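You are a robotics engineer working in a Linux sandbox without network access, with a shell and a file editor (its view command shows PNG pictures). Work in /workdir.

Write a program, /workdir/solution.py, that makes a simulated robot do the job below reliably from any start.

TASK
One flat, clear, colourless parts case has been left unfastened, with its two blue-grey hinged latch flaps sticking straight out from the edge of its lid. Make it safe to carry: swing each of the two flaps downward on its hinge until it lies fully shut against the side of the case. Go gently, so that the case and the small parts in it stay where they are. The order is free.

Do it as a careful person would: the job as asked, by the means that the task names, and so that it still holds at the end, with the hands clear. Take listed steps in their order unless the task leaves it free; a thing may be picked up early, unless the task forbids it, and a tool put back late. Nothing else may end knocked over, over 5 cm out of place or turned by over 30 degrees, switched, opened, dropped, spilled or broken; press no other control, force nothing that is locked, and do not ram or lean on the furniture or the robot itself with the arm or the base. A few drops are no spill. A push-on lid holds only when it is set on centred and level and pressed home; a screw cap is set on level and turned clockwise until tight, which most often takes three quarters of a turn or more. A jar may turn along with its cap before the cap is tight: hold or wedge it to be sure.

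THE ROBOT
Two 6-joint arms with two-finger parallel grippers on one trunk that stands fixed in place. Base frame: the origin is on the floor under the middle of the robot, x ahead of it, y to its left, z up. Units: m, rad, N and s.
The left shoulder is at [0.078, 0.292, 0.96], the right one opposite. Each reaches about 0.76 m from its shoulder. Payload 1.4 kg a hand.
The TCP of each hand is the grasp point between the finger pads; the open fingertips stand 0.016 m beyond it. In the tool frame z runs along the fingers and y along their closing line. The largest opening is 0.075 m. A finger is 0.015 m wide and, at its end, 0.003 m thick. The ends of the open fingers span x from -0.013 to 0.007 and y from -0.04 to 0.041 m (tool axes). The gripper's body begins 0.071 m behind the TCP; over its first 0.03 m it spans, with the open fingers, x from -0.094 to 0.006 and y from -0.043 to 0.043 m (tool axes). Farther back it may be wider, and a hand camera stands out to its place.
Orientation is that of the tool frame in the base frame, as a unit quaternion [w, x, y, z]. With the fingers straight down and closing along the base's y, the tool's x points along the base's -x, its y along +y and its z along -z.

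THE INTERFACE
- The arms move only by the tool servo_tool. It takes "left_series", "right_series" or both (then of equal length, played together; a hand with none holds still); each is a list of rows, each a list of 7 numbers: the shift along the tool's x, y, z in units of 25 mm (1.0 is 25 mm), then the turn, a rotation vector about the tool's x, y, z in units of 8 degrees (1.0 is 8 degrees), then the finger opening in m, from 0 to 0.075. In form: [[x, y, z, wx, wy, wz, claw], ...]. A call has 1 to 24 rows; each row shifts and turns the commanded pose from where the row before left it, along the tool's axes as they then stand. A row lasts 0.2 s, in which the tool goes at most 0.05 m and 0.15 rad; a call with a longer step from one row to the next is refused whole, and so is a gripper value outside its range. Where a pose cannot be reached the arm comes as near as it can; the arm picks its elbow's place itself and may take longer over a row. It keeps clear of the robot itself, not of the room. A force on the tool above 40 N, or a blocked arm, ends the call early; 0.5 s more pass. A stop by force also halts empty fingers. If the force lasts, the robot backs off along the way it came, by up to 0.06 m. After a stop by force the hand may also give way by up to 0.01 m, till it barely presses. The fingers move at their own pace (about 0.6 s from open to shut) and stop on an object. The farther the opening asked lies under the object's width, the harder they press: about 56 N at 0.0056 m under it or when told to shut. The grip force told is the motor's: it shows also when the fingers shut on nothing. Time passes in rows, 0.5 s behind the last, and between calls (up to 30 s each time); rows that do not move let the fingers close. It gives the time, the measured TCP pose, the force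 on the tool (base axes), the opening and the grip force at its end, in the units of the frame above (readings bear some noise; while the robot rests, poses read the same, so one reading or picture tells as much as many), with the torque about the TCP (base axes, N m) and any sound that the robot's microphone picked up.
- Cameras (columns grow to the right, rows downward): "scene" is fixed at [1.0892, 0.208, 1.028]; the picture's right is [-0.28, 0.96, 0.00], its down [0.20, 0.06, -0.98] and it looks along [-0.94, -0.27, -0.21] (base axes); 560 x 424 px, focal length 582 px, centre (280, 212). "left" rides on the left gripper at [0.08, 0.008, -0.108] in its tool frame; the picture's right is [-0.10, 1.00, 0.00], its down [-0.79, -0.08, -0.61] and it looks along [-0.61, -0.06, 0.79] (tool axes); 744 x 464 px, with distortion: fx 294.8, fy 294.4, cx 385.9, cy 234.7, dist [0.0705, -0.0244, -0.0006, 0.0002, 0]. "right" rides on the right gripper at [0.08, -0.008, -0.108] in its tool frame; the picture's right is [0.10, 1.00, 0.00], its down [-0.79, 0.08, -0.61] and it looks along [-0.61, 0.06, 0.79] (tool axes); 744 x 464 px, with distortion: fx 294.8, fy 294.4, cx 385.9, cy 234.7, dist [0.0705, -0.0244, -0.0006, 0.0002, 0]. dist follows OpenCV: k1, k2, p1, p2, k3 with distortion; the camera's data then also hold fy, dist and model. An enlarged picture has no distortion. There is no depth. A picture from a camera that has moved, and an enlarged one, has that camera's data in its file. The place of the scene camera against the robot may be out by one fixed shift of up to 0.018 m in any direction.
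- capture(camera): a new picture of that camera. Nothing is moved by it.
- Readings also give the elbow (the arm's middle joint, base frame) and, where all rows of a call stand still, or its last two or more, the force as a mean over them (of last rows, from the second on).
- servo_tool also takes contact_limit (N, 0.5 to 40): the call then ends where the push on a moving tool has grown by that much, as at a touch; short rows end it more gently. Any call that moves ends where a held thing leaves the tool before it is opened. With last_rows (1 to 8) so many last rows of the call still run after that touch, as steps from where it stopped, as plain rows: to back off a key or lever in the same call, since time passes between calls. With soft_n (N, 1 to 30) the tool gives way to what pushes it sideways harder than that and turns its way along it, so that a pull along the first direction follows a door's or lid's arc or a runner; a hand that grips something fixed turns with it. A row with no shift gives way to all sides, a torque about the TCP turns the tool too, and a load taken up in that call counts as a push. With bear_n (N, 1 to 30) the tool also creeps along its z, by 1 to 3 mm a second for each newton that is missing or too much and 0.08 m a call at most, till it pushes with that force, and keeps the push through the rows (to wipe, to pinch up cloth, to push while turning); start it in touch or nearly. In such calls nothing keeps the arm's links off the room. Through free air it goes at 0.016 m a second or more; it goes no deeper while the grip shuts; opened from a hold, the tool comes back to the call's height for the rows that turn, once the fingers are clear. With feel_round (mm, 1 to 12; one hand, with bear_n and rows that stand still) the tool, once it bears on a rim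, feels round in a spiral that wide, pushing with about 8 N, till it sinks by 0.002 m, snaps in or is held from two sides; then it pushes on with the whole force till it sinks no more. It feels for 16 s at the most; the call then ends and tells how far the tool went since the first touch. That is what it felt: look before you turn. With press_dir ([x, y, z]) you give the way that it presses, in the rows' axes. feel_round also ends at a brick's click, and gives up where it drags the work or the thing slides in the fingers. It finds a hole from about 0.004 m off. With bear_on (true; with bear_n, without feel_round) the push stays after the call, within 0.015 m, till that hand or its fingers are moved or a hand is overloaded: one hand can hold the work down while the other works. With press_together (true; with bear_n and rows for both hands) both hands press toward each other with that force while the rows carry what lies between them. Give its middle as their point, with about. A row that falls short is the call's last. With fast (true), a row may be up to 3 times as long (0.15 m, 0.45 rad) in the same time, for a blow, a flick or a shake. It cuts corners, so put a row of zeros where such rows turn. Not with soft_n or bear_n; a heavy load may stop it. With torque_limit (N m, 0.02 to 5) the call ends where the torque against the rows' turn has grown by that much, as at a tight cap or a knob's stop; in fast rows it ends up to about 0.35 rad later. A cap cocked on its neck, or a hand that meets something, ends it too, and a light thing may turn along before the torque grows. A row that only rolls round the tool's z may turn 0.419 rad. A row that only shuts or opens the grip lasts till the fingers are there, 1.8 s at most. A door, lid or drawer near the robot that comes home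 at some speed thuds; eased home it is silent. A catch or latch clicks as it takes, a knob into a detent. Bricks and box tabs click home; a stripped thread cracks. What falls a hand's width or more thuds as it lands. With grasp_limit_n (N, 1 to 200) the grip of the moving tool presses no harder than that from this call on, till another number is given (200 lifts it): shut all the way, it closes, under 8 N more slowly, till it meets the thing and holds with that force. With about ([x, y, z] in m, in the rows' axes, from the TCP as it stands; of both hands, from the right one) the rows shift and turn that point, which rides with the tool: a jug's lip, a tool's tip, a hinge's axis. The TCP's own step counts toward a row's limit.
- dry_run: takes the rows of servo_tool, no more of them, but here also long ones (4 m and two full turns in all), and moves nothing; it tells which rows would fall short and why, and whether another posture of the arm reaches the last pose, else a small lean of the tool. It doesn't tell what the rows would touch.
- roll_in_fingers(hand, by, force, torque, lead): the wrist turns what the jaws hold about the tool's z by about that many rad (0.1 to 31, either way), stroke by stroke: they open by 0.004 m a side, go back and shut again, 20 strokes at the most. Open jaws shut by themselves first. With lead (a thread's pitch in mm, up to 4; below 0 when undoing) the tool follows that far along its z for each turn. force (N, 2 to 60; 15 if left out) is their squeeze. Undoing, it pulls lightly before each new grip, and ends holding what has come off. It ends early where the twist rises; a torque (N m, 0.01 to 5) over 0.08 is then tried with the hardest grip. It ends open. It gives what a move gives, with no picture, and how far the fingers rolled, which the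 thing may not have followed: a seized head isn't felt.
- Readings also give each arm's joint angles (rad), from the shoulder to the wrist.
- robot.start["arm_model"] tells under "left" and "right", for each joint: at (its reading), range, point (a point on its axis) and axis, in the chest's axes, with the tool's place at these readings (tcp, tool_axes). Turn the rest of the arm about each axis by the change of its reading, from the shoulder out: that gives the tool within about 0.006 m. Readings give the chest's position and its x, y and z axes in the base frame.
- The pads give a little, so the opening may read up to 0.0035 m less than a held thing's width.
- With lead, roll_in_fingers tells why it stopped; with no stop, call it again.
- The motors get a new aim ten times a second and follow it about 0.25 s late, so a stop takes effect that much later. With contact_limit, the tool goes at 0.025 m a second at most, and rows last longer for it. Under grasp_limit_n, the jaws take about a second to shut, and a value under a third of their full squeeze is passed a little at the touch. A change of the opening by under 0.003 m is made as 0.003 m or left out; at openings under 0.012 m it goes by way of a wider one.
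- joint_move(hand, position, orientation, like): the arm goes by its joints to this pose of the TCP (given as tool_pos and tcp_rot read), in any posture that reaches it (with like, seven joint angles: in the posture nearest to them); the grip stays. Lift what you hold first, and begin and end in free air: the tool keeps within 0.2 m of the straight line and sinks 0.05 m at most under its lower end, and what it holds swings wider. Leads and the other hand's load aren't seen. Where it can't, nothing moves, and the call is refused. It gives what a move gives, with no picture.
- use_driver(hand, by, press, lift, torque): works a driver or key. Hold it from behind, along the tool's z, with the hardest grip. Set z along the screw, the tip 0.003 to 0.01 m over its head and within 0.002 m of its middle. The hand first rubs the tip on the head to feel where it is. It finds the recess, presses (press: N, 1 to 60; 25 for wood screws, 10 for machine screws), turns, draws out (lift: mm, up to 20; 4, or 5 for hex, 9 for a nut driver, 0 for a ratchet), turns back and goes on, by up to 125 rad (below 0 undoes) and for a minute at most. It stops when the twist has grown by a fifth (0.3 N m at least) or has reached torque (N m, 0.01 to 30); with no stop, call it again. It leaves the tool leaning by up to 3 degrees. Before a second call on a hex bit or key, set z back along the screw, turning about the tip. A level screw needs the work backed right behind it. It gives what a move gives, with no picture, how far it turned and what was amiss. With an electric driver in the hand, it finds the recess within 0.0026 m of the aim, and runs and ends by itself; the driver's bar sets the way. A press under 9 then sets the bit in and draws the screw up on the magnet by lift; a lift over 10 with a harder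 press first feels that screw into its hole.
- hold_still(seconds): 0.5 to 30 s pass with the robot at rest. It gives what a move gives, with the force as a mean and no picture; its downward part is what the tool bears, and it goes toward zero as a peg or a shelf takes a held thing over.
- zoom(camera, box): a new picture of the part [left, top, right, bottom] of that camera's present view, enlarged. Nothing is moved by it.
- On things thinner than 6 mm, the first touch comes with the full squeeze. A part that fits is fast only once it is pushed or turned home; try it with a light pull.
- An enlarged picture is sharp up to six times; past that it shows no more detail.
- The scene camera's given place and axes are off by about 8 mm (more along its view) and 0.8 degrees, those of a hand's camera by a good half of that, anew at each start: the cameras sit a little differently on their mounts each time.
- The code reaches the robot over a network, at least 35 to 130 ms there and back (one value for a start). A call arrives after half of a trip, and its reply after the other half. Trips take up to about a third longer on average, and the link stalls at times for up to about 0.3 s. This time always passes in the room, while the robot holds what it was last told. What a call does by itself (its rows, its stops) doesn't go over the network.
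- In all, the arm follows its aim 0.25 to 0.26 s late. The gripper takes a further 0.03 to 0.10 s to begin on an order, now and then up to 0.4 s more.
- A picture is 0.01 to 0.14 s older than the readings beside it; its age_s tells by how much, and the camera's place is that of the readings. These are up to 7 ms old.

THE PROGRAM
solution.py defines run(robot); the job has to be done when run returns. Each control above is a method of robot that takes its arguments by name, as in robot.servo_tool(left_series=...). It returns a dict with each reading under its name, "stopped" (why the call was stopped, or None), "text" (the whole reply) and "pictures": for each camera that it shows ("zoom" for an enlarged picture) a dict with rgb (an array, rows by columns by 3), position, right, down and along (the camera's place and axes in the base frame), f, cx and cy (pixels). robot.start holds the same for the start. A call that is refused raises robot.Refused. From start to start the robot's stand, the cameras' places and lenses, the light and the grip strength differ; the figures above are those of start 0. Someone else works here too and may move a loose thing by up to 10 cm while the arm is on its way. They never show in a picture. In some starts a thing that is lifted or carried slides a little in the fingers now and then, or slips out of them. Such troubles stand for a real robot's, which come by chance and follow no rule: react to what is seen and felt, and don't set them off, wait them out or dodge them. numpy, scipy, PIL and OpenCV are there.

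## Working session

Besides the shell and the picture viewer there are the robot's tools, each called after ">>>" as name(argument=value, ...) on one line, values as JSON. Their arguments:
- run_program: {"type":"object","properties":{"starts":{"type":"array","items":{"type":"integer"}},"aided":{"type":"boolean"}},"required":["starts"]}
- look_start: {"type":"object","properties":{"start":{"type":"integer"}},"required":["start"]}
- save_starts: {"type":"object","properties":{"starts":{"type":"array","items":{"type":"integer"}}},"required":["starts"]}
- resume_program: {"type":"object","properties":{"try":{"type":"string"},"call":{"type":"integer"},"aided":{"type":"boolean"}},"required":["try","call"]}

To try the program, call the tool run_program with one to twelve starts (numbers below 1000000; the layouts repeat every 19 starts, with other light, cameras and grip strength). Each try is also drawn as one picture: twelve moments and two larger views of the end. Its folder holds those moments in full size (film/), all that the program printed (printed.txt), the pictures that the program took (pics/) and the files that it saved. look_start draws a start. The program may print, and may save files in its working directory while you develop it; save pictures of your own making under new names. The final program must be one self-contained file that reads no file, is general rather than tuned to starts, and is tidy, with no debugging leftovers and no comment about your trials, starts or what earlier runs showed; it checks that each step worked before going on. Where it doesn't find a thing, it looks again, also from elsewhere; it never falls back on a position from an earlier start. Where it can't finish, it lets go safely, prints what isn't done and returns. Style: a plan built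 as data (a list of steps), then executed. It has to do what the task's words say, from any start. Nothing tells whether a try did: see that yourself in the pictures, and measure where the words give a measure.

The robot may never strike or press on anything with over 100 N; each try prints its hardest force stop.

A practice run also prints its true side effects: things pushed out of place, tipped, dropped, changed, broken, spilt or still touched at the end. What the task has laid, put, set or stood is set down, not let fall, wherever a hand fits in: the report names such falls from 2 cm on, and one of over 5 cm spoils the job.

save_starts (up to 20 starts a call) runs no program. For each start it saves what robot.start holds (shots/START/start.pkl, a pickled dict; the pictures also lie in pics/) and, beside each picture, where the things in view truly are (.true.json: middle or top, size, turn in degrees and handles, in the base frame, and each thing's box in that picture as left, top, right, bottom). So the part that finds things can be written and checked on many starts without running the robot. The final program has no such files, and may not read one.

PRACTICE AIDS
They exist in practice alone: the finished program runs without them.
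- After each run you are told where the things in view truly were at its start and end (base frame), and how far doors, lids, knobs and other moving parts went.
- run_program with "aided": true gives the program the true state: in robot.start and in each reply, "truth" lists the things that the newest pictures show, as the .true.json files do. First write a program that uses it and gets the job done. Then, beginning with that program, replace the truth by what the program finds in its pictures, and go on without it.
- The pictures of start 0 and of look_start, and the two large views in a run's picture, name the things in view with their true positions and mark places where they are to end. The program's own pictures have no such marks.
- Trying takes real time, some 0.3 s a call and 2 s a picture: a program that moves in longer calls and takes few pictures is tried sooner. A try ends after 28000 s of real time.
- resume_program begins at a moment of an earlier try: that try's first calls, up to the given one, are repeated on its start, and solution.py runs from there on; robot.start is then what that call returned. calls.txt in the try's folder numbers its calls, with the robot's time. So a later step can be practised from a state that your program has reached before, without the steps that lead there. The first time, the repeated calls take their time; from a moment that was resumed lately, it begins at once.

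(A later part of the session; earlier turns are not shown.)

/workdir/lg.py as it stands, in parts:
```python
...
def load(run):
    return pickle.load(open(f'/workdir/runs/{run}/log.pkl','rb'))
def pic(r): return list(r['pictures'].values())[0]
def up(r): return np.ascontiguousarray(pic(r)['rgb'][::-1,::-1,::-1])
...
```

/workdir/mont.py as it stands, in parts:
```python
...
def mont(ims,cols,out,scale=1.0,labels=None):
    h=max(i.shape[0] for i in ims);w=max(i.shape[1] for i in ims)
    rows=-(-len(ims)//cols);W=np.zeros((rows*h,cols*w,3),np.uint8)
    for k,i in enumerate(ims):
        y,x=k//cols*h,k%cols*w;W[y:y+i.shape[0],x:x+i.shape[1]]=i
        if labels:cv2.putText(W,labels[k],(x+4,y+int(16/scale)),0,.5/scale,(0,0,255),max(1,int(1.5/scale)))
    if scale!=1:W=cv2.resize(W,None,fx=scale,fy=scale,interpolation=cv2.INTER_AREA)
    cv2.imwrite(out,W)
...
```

```bash
cd /workdir && cat devlib.py && cat collect.py && cat solution.py && cat lg.py && cat mont.py && ls . runs
```

```text
import numpy as np, pickle, cv2
from scipy.spatial.transform import Rotation as Ro
np.set_printoptions(precision=4,suppress=True,linewidth=160)
DOWN=np.diag([-1.,1,-1])
def ori(lean,yaw=0,roll=0):
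    return Ro.from_euler('z',yaw,degrees=True).as_matrix()@Ro.from_euler('y',-lean,degrees=True).as_matrix()@DOWN@Ro.from_euler('z',roll,degrees=True).as_matrix()
def pose(r,h):
    w,x,y,z=r[h+'_tcp_rot'];return np.array(r[h+'_tool_pos'],float),Ro.from_quat([x,y,z,w]).as_matrix()
class Dev:
    def __init__(s,robot):
        s.r=robot;s.last=robot.start;s.log=[];s.cmd={h:pose(robot.start,h) for h in('left','right')};s.claw={'left':.075,'right':.075}
        s.keep('start',robot.start)
    def keep(s,tag,r):
        s.log.append((tag,r));return r
    def save(s):
        pickle.dump(s.log,open('log.pkl','wb'))
    def rows(s,h,p1,R1,n,claw):
        p0,R0=s.cmd[h];rv=Ro.from_matrix(R0.T@R1).as_rotvec()/n;out=[];R=R0
        for i in range(n):
            out.append([float(v) for v in [*(R.T@(p1-p0)/n/.025),*(rv/np.radians(8)),claw]]);R=R@Ro.from_rotvec(rv).as_matrix()
        return out
    def go(s,tag,step=.03,**T):
        kw={k:T.pop(k) for k in list(T) if k not in('left','right')}
        n=1
        for h,t in T.items():
            p0,R0=s.cmd[h]
            n=max(n,int(np.ceil(np.linalg.norm(t[0]-p0)/step)),int(np.ceil(Ro.from_matrix(R0.T@t[1]).magnitude()/.12)))
        n=min(n,24)
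        for h,t in T.items():
            if len(t)>2:s.claw[h]=t[2]
            kw[h+'_series']=s.rows(h,np.array(t[0]),t[1],n,s.claw[h])
        r=s.r.servo_tool(**kw);s.last=r;s.keep(tag,r)
        for h,t in T.items():
            s.cmd[h]=(np.array(t[0],float),t[1]);p,R=pose(r,h)
            print(tag,h,'t',r['clock'],'cmd',np.array(t[0]),'err mm',np.round(1e3*(p-t[0]),1),'rot',np.round(np.degrees(Ro.from_matrix(R@t[1].T).as_rotvec()),1),'F',r[h+'_force'],'w',r[h+'_gripper_width'],r['stopped'],list(r.get('pictures',{})),[l for l in r['text'].split('\n') if 'sound' in l.lower() or 'click' in l.lower()])
        return r
def flaps(r):
    return {t['name'].split()[-2]:t for t in r['truth'] if 'latch' in t['name']}
def tr(r):
    out=[]
    for t in r.get('truth',[]):
        if 'latch' in t['name']:out.append((t['name'].split()[-2],t['now'],t['pivot']))
        elif t['name'].endswith('case'):out.append(('case',t['centre'],t['yaw'],t['tilt']))
    print('     TRUTH',sorted(out))
def project(pic,P):
    d=np.atleast_2d(P)-pic['position'];z=d@pic['along'];x=d@pic['right']/z;y=d@pic['down']/z
    if 'dist' in pic:
        k1,k2,p1,p2,k3=pic['dist'];r=x*x+y*y;g=1+k1*r+k2*r*r
        x,y=x*g+2*p1*x*y+p2*(r+2*x*x),y*g+p1*(r+2*y*y)+2*p2*x*y
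    return np.stack([pic['cx']+pic['f']*x,pic['cy']+pic.get('fy',pic['f'])*y],-1)
def box(c,w):
    h=w*464/744;x=np.clip(c[0]-w/2,0,744-w);y=np.clip(c[1]-h/2,0,464-h)
    return [int(x),int(y),int(x+w),int(y+h)]
import sys;sys.path.insert(0,'/workdir')
from devlib import *
import builtins
def run(robot):
    so=sys.stdout;sys.stdout=open('verbose.txt','w')
    D=Dev(robot);F=flaps(robot.start);out=[]
    def zoom(tag,h,c,w):
        z=D.keep(tag+' '+h,robot.zoom(camera=h,box=box(c,w)));F.update(flaps(z));return z
    def cap(tag,h):
        z=D.keep(tag+' '+h,robot.capture(camera=h));F.update(flaps(z));return z
    D.go('mv',left=(np.array([.48,.24,.92]),ori(12),.075),right=(np.array([.48,-.24,.92]),ori(12),.075))
    for h in('left','right'):zoom('open',h,(386,215),280)
    S={'left':(np.array([.50,.13,.98]),ori(38,-10),0),'right':(np.array([.50,-.13,.98]),ori(38,10),0)}
    D.go('mv',**S)
    for h in('left','right'):
        cap('survey',h);z=zoom('surveyz',h,(372,130),420)
    tr(z)
    for h,sg in(('left',1),('right',-1)):
        R=ori(52,-12*sg);tip=R@[.002,0,.016];P=np.array(F[h]['pivot'])
        D.go('mv',**{h:(P+[-.05,0,.075]-tip,R)})
        z=cap('look',h);tr(z);pic=z['pictures'][h]
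        for g in('left','right'):zoom('look_'+g,h,project(pic,F[g]['centre'])[0],200)
        P=np.array(F[h]['pivot'])
        bias=np.zeros(3)
        def to(tag,o,zz,gain=.6):
            nonlocal bias
            t=P+[-o,0,zz]-tip
            r=D.go(tag,**{h:(t+bias,R)});e=t-pose(r,h)[0];bias=np.clip(bias+gain*e,-.012,.012)
            print('      miss',np.round(-e*1e3,1),[t['now'] for t in r['truth'] if h+' latch' in t['name']],r.get('heard'));return r
        to('mv',.014,.035);to('mv',.014,.03)
        z=cap('ready',h);pic=z['pictures'][h];tr(z)
        for g in('left','right'):zoom('ready_'+g,h,project(pic,F[g]['centre'])[0],200)
        P=np.array(F[h]['pivot'])
        for o,zz in[(14,20),(14,12),(14,7),(14,3),(14,-1),(14,-5),(13.5,-8),(12,-10),(10.5,-11),(9,-11),(7.5,-11),(6,-11),(4.5,-11),(3,-11),(1.5,-11),(0,-11),(-1.5,-11),(-3,-11),(-4.5,-11)]:
            r=to('mv',o/1e3,zz/1e3)
            if r.get('heard'):break
        zoom('pressed',h,(386,190),200)
        out.append((h,o,r.get('heard')))
        D.go('mv',**{h:(P+[-.03,0,.01]-tip,R)})
        D.go('mv',**{h:(P+[-.05,0,.075]-tip,R)})
        z=cap('after',h);tr(z);pic=z['pictures'][h]
        zoom('after_'+h,h,project(pic,F[h]['centre'])[0],200)
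        D.go('mv',**{h:S[h]})
    z=zoom('final','left',(372,130),420)
    D.save();sys.stdout.close();sys.stdout=so;print(out)
import sys;sys.path.insert(0,'/workdir')
from devlib import *
def run(robot):
    D=Dev(robot)
    D.go('mv',left=(np.array([.55,.13,.95]),ori(52,-12),0))
    for x in (.66,.70,.74):
        r=robot.dry_run(left_series=D.rows('left',np.array([x,.03,.785]),ori(52,-12),1,0))
        print({k:v for k,v in r.items() if k!='text'},'|',r['text'])
    D.go('far',left=(np.array([.76,.03,.95]),ori(52,-12),0))
    print([l for l in D.last['text'].split('\n') if not l.startswith(('left_','right','chest','clock'))])
    D.go('mv',left=(np.array([.55,.13,.95]),ori(52,-12),0))
import pickle,numpy as np,cv2
from mont import mont
def load(run):
    return pickle.load(open(f'/workdir/runs/{run}/log.pkl','rb'))
def pic(r): return list(r['pictures'].values())[0]
def up(r): return np.ascontiguousarray(pic(r)['rgb'][::-1,::-1,::-1])
RUNS=['005_start%d'%s for s in(0,1,3,5)]+['006_start%d'%s for s in(2,4,6,9,10,13,15,17)]
import sys,glob,cv2,numpy as np
def mont(ims,cols,out,scale=1.0,labels=None):
    h=max(i.shape[0] for i in ims);w=max(i.shape[1] for i in ims)
    rows=-(-len(ims)//cols);W=np.zeros((rows*h,cols*w,3),np.uint8)
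    for k,i in enumerate(ims):
        y,x=k//cols*h,k%cols*w;W[y:y+i.shape[0],x:x+i.shape[1]]=i
        if labels:cv2.putText(W,labels[k],(x+4,y+int(16/scale)),0,.5/scale,(0,0,255),max(1,int(1.5/scale)))
    if scale!=1:W=cv2.resize(W,None,fx=scale,fy=scale,interpolation=cv2.INTER_AREA)
    cv2.imwrite(out,W)
if __name__=='__main__':
    out,cols,scale=sys.argv[1],int(sys.argv[2]),float(sys.argv[3]);fs=sys.argv[4:]
    mont([cv2.imread(f) if 'scene' in f else cv2.imread(f)[::-1,::-1] for f in fs],cols,out,scale,[f.replace('runs/','').replace('/pics','')[:-4] for f in fs])
.:
__pycache__
an1.py
ba.py
collect.py
cue.py
devlib.py
fits.pkl
kin.py
lg.py
mont.py
pics
runs
shots
solution.py
start0
t1.py
t2.py
t3.py
tabulate.py
vis.py

runs:
002_start1
003_start2
004_start2
005_start0
005_start1
005_start3
005_start5
006_start10
006_start13
006_start15
006_start17
006_start2
006_start4
006_start6
006_start9
007_start2
```

```bash
cd /workdir && cut -c1-700 runs/007_start2/printed.txt | head -40; cat t1.py; cat t2.py; cat t3.py
```

```text
mv left t 3.4 cmd [0.55 0.13 0.95] err mm [-4.8  3.7 -1.2] rot [ 0.2  0.3 -0.2] F [-5.1, 1.4, -1.2] w 0.0 None [] []
{'stopped': None, 'every row is in reach': '', 'truth': [{'name': 'upper clear parts case left latch', 'centre': [0.676, 0.03, 0.797], 'handles': [[0.669, 0.03, 0.797]], 'moves': 'turns', 'axis': [0.0, 1.0, 0.0], 'pivot': [0.687, 0.03, 0.793], 'now': 90.0, 'shut_open': [0.0, 90.0]}, {'name': 'upper clear parts case right latch', 'centre': [0.676, -0.131, 0.797], 'handles': [[0.668, -0.131, 0.797]], 'moves': 'turns', 'axis': [0.0, 1.0, 0.0], 'pivot': [0.686, -0.131, 0.793], 'now': 90.0, 'shut_open': [0.0, 90.0]}, {'name': 'wheel hex', 'centre': [0.725, 0.066, 0.756], 'size': [0.014, 0.012, 0.006], 'yaw': -105.0, 'tilt': 0, 'foot_top_z':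 [0.753, 0.759]}, {'name': 'wheel hex', 'centre': [0.723,
{'stopped': None, 'every row is in reach': '', 'truth': [{'name': 'upper clear parts case left latch', 'centre': [0.676, 0.03, 0.797], 'handles': [[0.669, 0.03, 0.797]], 'moves': 'turns', 'axis': [0.0, 1.0, 0.0], 'pivot': [0.687, 0.03, 0.793], 'now': 90.0, 'shut_open': [0.0, 90.0]}, {'name': 'upper clear parts case right latch', 'centre': [0.676, -0.131, 0.797], 'handles': [[0.668, -0.131, 0.797]], 'moves': 'turns', 'axis': [0.0, 1.0, 0.0], 'pivot': [0.686, -0.131, 0.793], 'now': 90.0, 'shut_open': [0.0, 90.0]}, {'name': 'wheel hex', 'centre': [0.725, 0.066, 0.756], 'size': [0.014, 0.012, 0.006], 'yaw': -105.0, 'tilt': 0, 'foot_top_z': [0.753, 0.759]}, {'name': 'wheel hex', 'centre': [0.723,
{'stopped': None, 'left hand would fall short': 'row 1 (row 1: the arm is stretched; short by 0.043 m and 0.0 rad; no clear posture reaches the last pose from here)', 'truth': [{'name': 'upper clear parts case left latch', 'centre': [0.676, 0.03, 0.797], 'handles': [[0.669, 0.03, 0.797]], 'moves': 'turns', 'axis': [0.0, 1.0, 0.0], 'pivot': [0.687, 0.03, 0.793], 'now': 90.0, 'shut_open': [0.0, 90.0]}, {'name': 'upper clear parts case right latch', 'centre': [0.676, -0.131, 0.797], 'handles': [[0.668, -0.131, 0.797]], 'moves': 'turns', 'axis': [0.0, 1.0, 0.0], 'pivot': [0.686, -0.131, 0.793], 'now': 90.0, 'shut_open': [0.0, 90.0]}, {'name': 'wheel hex', 'centre': [0.725, 0.066, 0.756], 'size':
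far left t 5.5 cmd [0.76 0.03 0.95] err mm [-76.4  36.8  -0.4] rot [ 0.2  0.2 -0.3] F [3.1, -0.7, 0.4] w 0.0 None [] []
['left hand out of reach, approached as far as the arm can: row 6 (row 6: the arm is stretched; short by 0.027 m and 0.0 rad)', "left joints allow a turn about the tool's z of: [0.698, -0.349]"]
mv left t 7.8 cmd [0.55 0.13 0.95] err mm [-76.7  33.4  -4.8] rot [0.2 0.5 0.4] F [5.5, -3.5, 0.7] w 0.0 None [] []
from lg import *
import vis,time,sys
from vis import *
np.set_printoptions(precision=3,suppress=True,linewidth=170)
def draw(P,case,z=1):
    im=cv2.resize(P.rgb[...,::-1].astype(np.uint8),None,fx=z,fy=z,interpolation=cv2.INTER_CUBIC)
    if case is not None:
        for part in(0,1,None):
            pts=(line_samples(P,case) if part is None else outline_samples(P,case,part))[0]
            for p in P.pixels(case.place(pts,part)):
                if abs(p).max()<5000:cv2.circle(im,tuple(np.round((p+.5)*z-.5).astype(int)),1,(0,0,255),-1)
    return np.ascontiguousarray(im[::-1,::-1])
def truth(r):
    F={t['name'].split()[-2]:t for t in r['truth'] if 'latch' in t['name']}
    return F
if __name__=='__main__':
    out={};A=[]
    for n in RUNS:
        L=dict(load(n));line=n[4:]
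        for h in('left','right'):
            for tag in('survey','surveyz','look','ready','after'):
                r=L[tag+' '+h];P=Picture(pic(r));F=truth(r)
                ang=np.radians([F[g]['now'] if g in F else 90 for g in('left','right')])
                t=time.time();c=find_case(P,[ang]);t=time.time()-t
                out[n,tag,h]=c and c.state
                if c is None:line+=f' {tag[:2]}{h[0]}:NONE';continue
                line+=f' {tag[:2]}{h[0]}:'+'/'.join('%d'%(10*s) for s in c.support)
        print(line,round(t,1),flush=True)
    pickle.dump(out,open('fits.pkl','wb'))
from t1 import *
from collections import defaultdict
S=defaultdict(list)
for n in RUNS:
    L=dict(load(n))
    for i,h in enumerate(('left','right')):
        for tag,ks in(('survey',['surveyz']),('look',['look_left','look_right']),('ready',['ready_left','ready_right']),('after',['after_'+h])):
            r=L[tag+' '+h];P=Picture(pic(r));F=truth(r)
            ang=np.radians([F[g]['now'] if g in F else 90 for g in('left','right')])
            c=find_case(P,[np.round(ang/np.pi*2)*np.pi/2])
            if c is None or min(c.support)<.7:print(n,tag,h,c and np.array(c.support),np.degrees(ang));continue
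            c2=refine([P]+[Picture(pic(L[k+' '+h])) for k in ks],c)
            hinge=lambda c:c.place([0,FLAP_Y[i],0]);loc=lambda c:c.axes.T@(P.eye-hinge(c))
            S[tag].append(np.r_[np.degrees(c.angles-ang)[[i,1-i]],np.degrees(c2.angles-ang)[i],1e3*(hinge(c)-hinge(c2)),np.degrees(c.state-c2.state)[3:6],1e3*(hinge(c2)-F[h]['pivot']),np.degrees(c2.state[3:6])])
np.set_printoptions(precision=1)
print('ang near/far/zoomed | hinge native-zoom | rot native-zoom | hinge vs truth | rot')
for k,v in S.items():print(k,len(v),'\n sd ',np.sqrt(np.mean(np.square(v),0)),'\n max',np.abs(v).max(0))
A=[];
for n in RUNS:
    L=dict(load(n))
    for h in('left','right'):A.append(up(L['open '+h])[150:400])
mont(A,4,'pics/m.png',.55)
from t1 import *
from devlib import pose
np.set_printoptions(precision=1)
rows=[];SH=[]
for n in RUNS:
    log=load(n);L=dict(log)
    for i,h in enumerate(('left','right')):
        k=[t for t,_ in log].index('open '+h);mv=log[1][1];p,R=pose(mv,h)
        o=tip_shift(Picture(pic(L['open '+h])),p,R,mv[h+'_gripper_width'])
        if o is None:print(n,h,'no tips');continue
        sh,skew,dep=o;SH.append(sh)
        k=[t for t,_ in log].index('ready '+h);P=Picture(pic(log[k][1]));F=truth(log[k][1])
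        c=find_case(P,[np.radians([F[g]['now'] for g in('left','right')])])
        if min(c.support)<.7:print(n,h,'no fit');continue
        p0,R0=pose(log[k-1][1],h);tip0=p0+R0@(TIP+sh)
        Y=turn([0,0,c.state[5]]);rel0=c.axes.T@(tip0-c.place([0,FLAP_Y[i],0]));prev=90;res=[]
        for t,r in log[k+3:]:
            if t!='mv':break
            p,R=pose(r,h);A=rel0+Y.T@(p+R@(TIP+sh)-tip0);a=truth(r)[h]['now']
            if a<prev-1.5 and a>5:
                d=A@[-np.cos(np.radians(a)),0,np.sin(np.radians(a))];s=A@[-np.sin(np.radians(a)),0,-np.cos(np.radians(a))];res.append((a,d*1e3,s*1e3));rows.append(res[-1])
            prev=a
        print(n[4:],h[0],'shift',sh*1e3,'skew %.1f dd %.1f'%(skew*1e3,1e3*(dep[1]-dep[0])),'y %.0f'%(rel0[1]*1e3),' '.join('%d:%.1f@%d'%x for x in res[::2]))
print(np.mean(SH,0)*1e3,np.std(SH,0)*1e3)
rows=np.array(rows)
for a in range(10,90,10):
    m=(rows[:,0]>=a)&(rows[:,0]<a+10);print(a,m.sum(),rows[m,1].mean().round(1),rows[m,1].std().round(1))
```

View /workdir/start0/pics/000_scene.png

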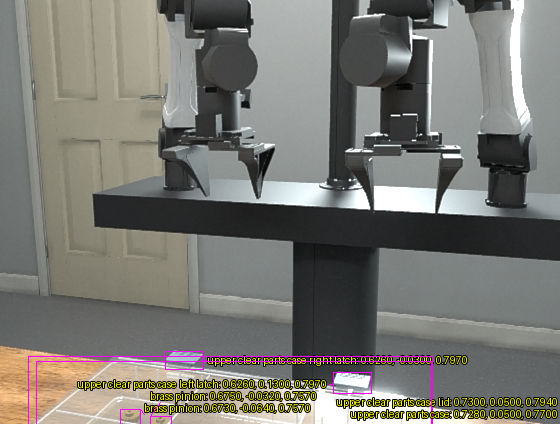

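```bash
cd /workdir && python3 -c "
from lg import *
L=dict(load('006_start2'))
ims=[up(L[t]) for t in ('open left','survey left','look left','ready left','pressed left','after left')]
mont(ims,2,'pics/m.png',0.9,['open','survey','look','ready','pressed','after'])
print(L['survey left']['text'][:1500])
print([k for k in L['survey left']])
print([k for k in L['mv']])
print({k:v for k,v in pic(L['survey left']).items() if k!='rgb'})
"; cat kin.py; ls runs/006_start2 runs/006_start2/pics | head -40
```

```text
taken
['stopped', 'text', 'taken', 'truth', 'pictures']
['stopped', 'text', 'clock', 'left_tool_pos', 'left_tcp_rot', 'left_force', 'left_ft_torque', 'left_gripper_width', 'left_grasp_force', 'left_joint angles', 'left_elbow', 'right_tool_pos', 'right_tcp_rot', 'right_force', 'right_ft_torque', 'right_gripper_width', 'right_grasp_force', 'right_joint angles', 'right_elbow', "right joints allow a turn about the tool's z of", 'chest position', 'chest axes', 'truth', 'pictures']
{'position': array([0.3745, 0.1607, 1.0109]), 'right': array([0.2505, 0.9664, 0.0584]), 'down': array([ 0.2396, -0.1204,  0.9634]), 'along': array([ 0.938 , -0.2274, -0.2617]), 'f': 294.8, 'cx': 385.9, 'cy': 234.7, 'fy': 294.4, 'dist': array([ 0.0705, -0.0244, -0.0006,  0.0002,  0.    ]), 'model': 'radial', 'age_s': 0.042}
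import pickle,numpy as np
from scipy.spatial.transform import Rotation as Ro
from scipy.optimize import least_squares
d=pickle.load(open('/workdir/shots/0/start.pkl','rb'))
M=d['arm_model'];C=np.array(d['chest position'])
def fk(hand,q):
    m=M[hand];R=np.eye(3);t=np.zeros(3)
    for i in range(7):
        a=np.array(m['axis'][i]);p=np.array(m['point'][i])
        if not a.any():continue
        r=Ro.from_rotvec(a/np.linalg.norm(a)*(q[i]-m['at'][i])).as_matrix()
        t=t+R@(p-r@p);R=R@r
    return R@np.array(m['tcp'])+t+C,R@np.array(m['tool_axes']).T
def ik(hand,p,R):
    m=M[hand];rg=np.array(m['range']);rg[2]=[-1e-6,1e-6]
    def f(q):
        pp,RR=fk(hand,q);return np.r_[pp-p,0.2*Ro.from_matrix(RR@R.T).as_rotvec()]
    s=least_squares(f,np.array(m['at']),bounds=(rg[:,0],rg[:,1]))
    return s.x,np.linalg.norm(s.fun)
DOWN=np.array([[-1,0,0],[0,1,0],[0,0,-1.]])
def ori(lean,yaw=0,roll=0):
    return Ro.from_euler('z',yaw,degrees=True).as_matrix()@Ro.from_euler('y',-lean,degrees=True).as_matrix()@DOWN@Ro.from_euler('z',roll,degrees=True).as_matrix()
if __name__=='__main__':
    np.set_printoptions(precision=2,suppress=True)
    for p in ([.62,.13,.79],[.685,.03,.78],[.685,.08,.78],[.685,-.05,.79],[.75,0,.81]):
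        for lean in (20,30,40,50,60,75,90):
            for yaw in (0,-25):
                q,e=ik('left',np.array(p),ori(lean,yaw))
                print(p,lean,yaw,q,round(e,4))
runs/006_start2:
calls.txt
film
film.png
log.pkl
pics
printed.txt
solution.py
verbose.txt

runs/006_start2/pics:
000_left.json
000_left.png
000_right.json
000_right.png
000_scene.json
000_scene.png
002_zoom.json
002_zoom.png
003_zoom.json
003_zoom.png
005_left.json
005_left.png
006_zoom.json
006_zoom.png
007_right.json
007_right.png
008_zoom.json
008_zoom.png
011_left.json
011_left.png
012_zoom.json
012_zoom.png
013_zoom.json
013_zoom.png
016_left.json
016_left.png
017_zoom.json
017_zoom.png
018_zoom.json
```

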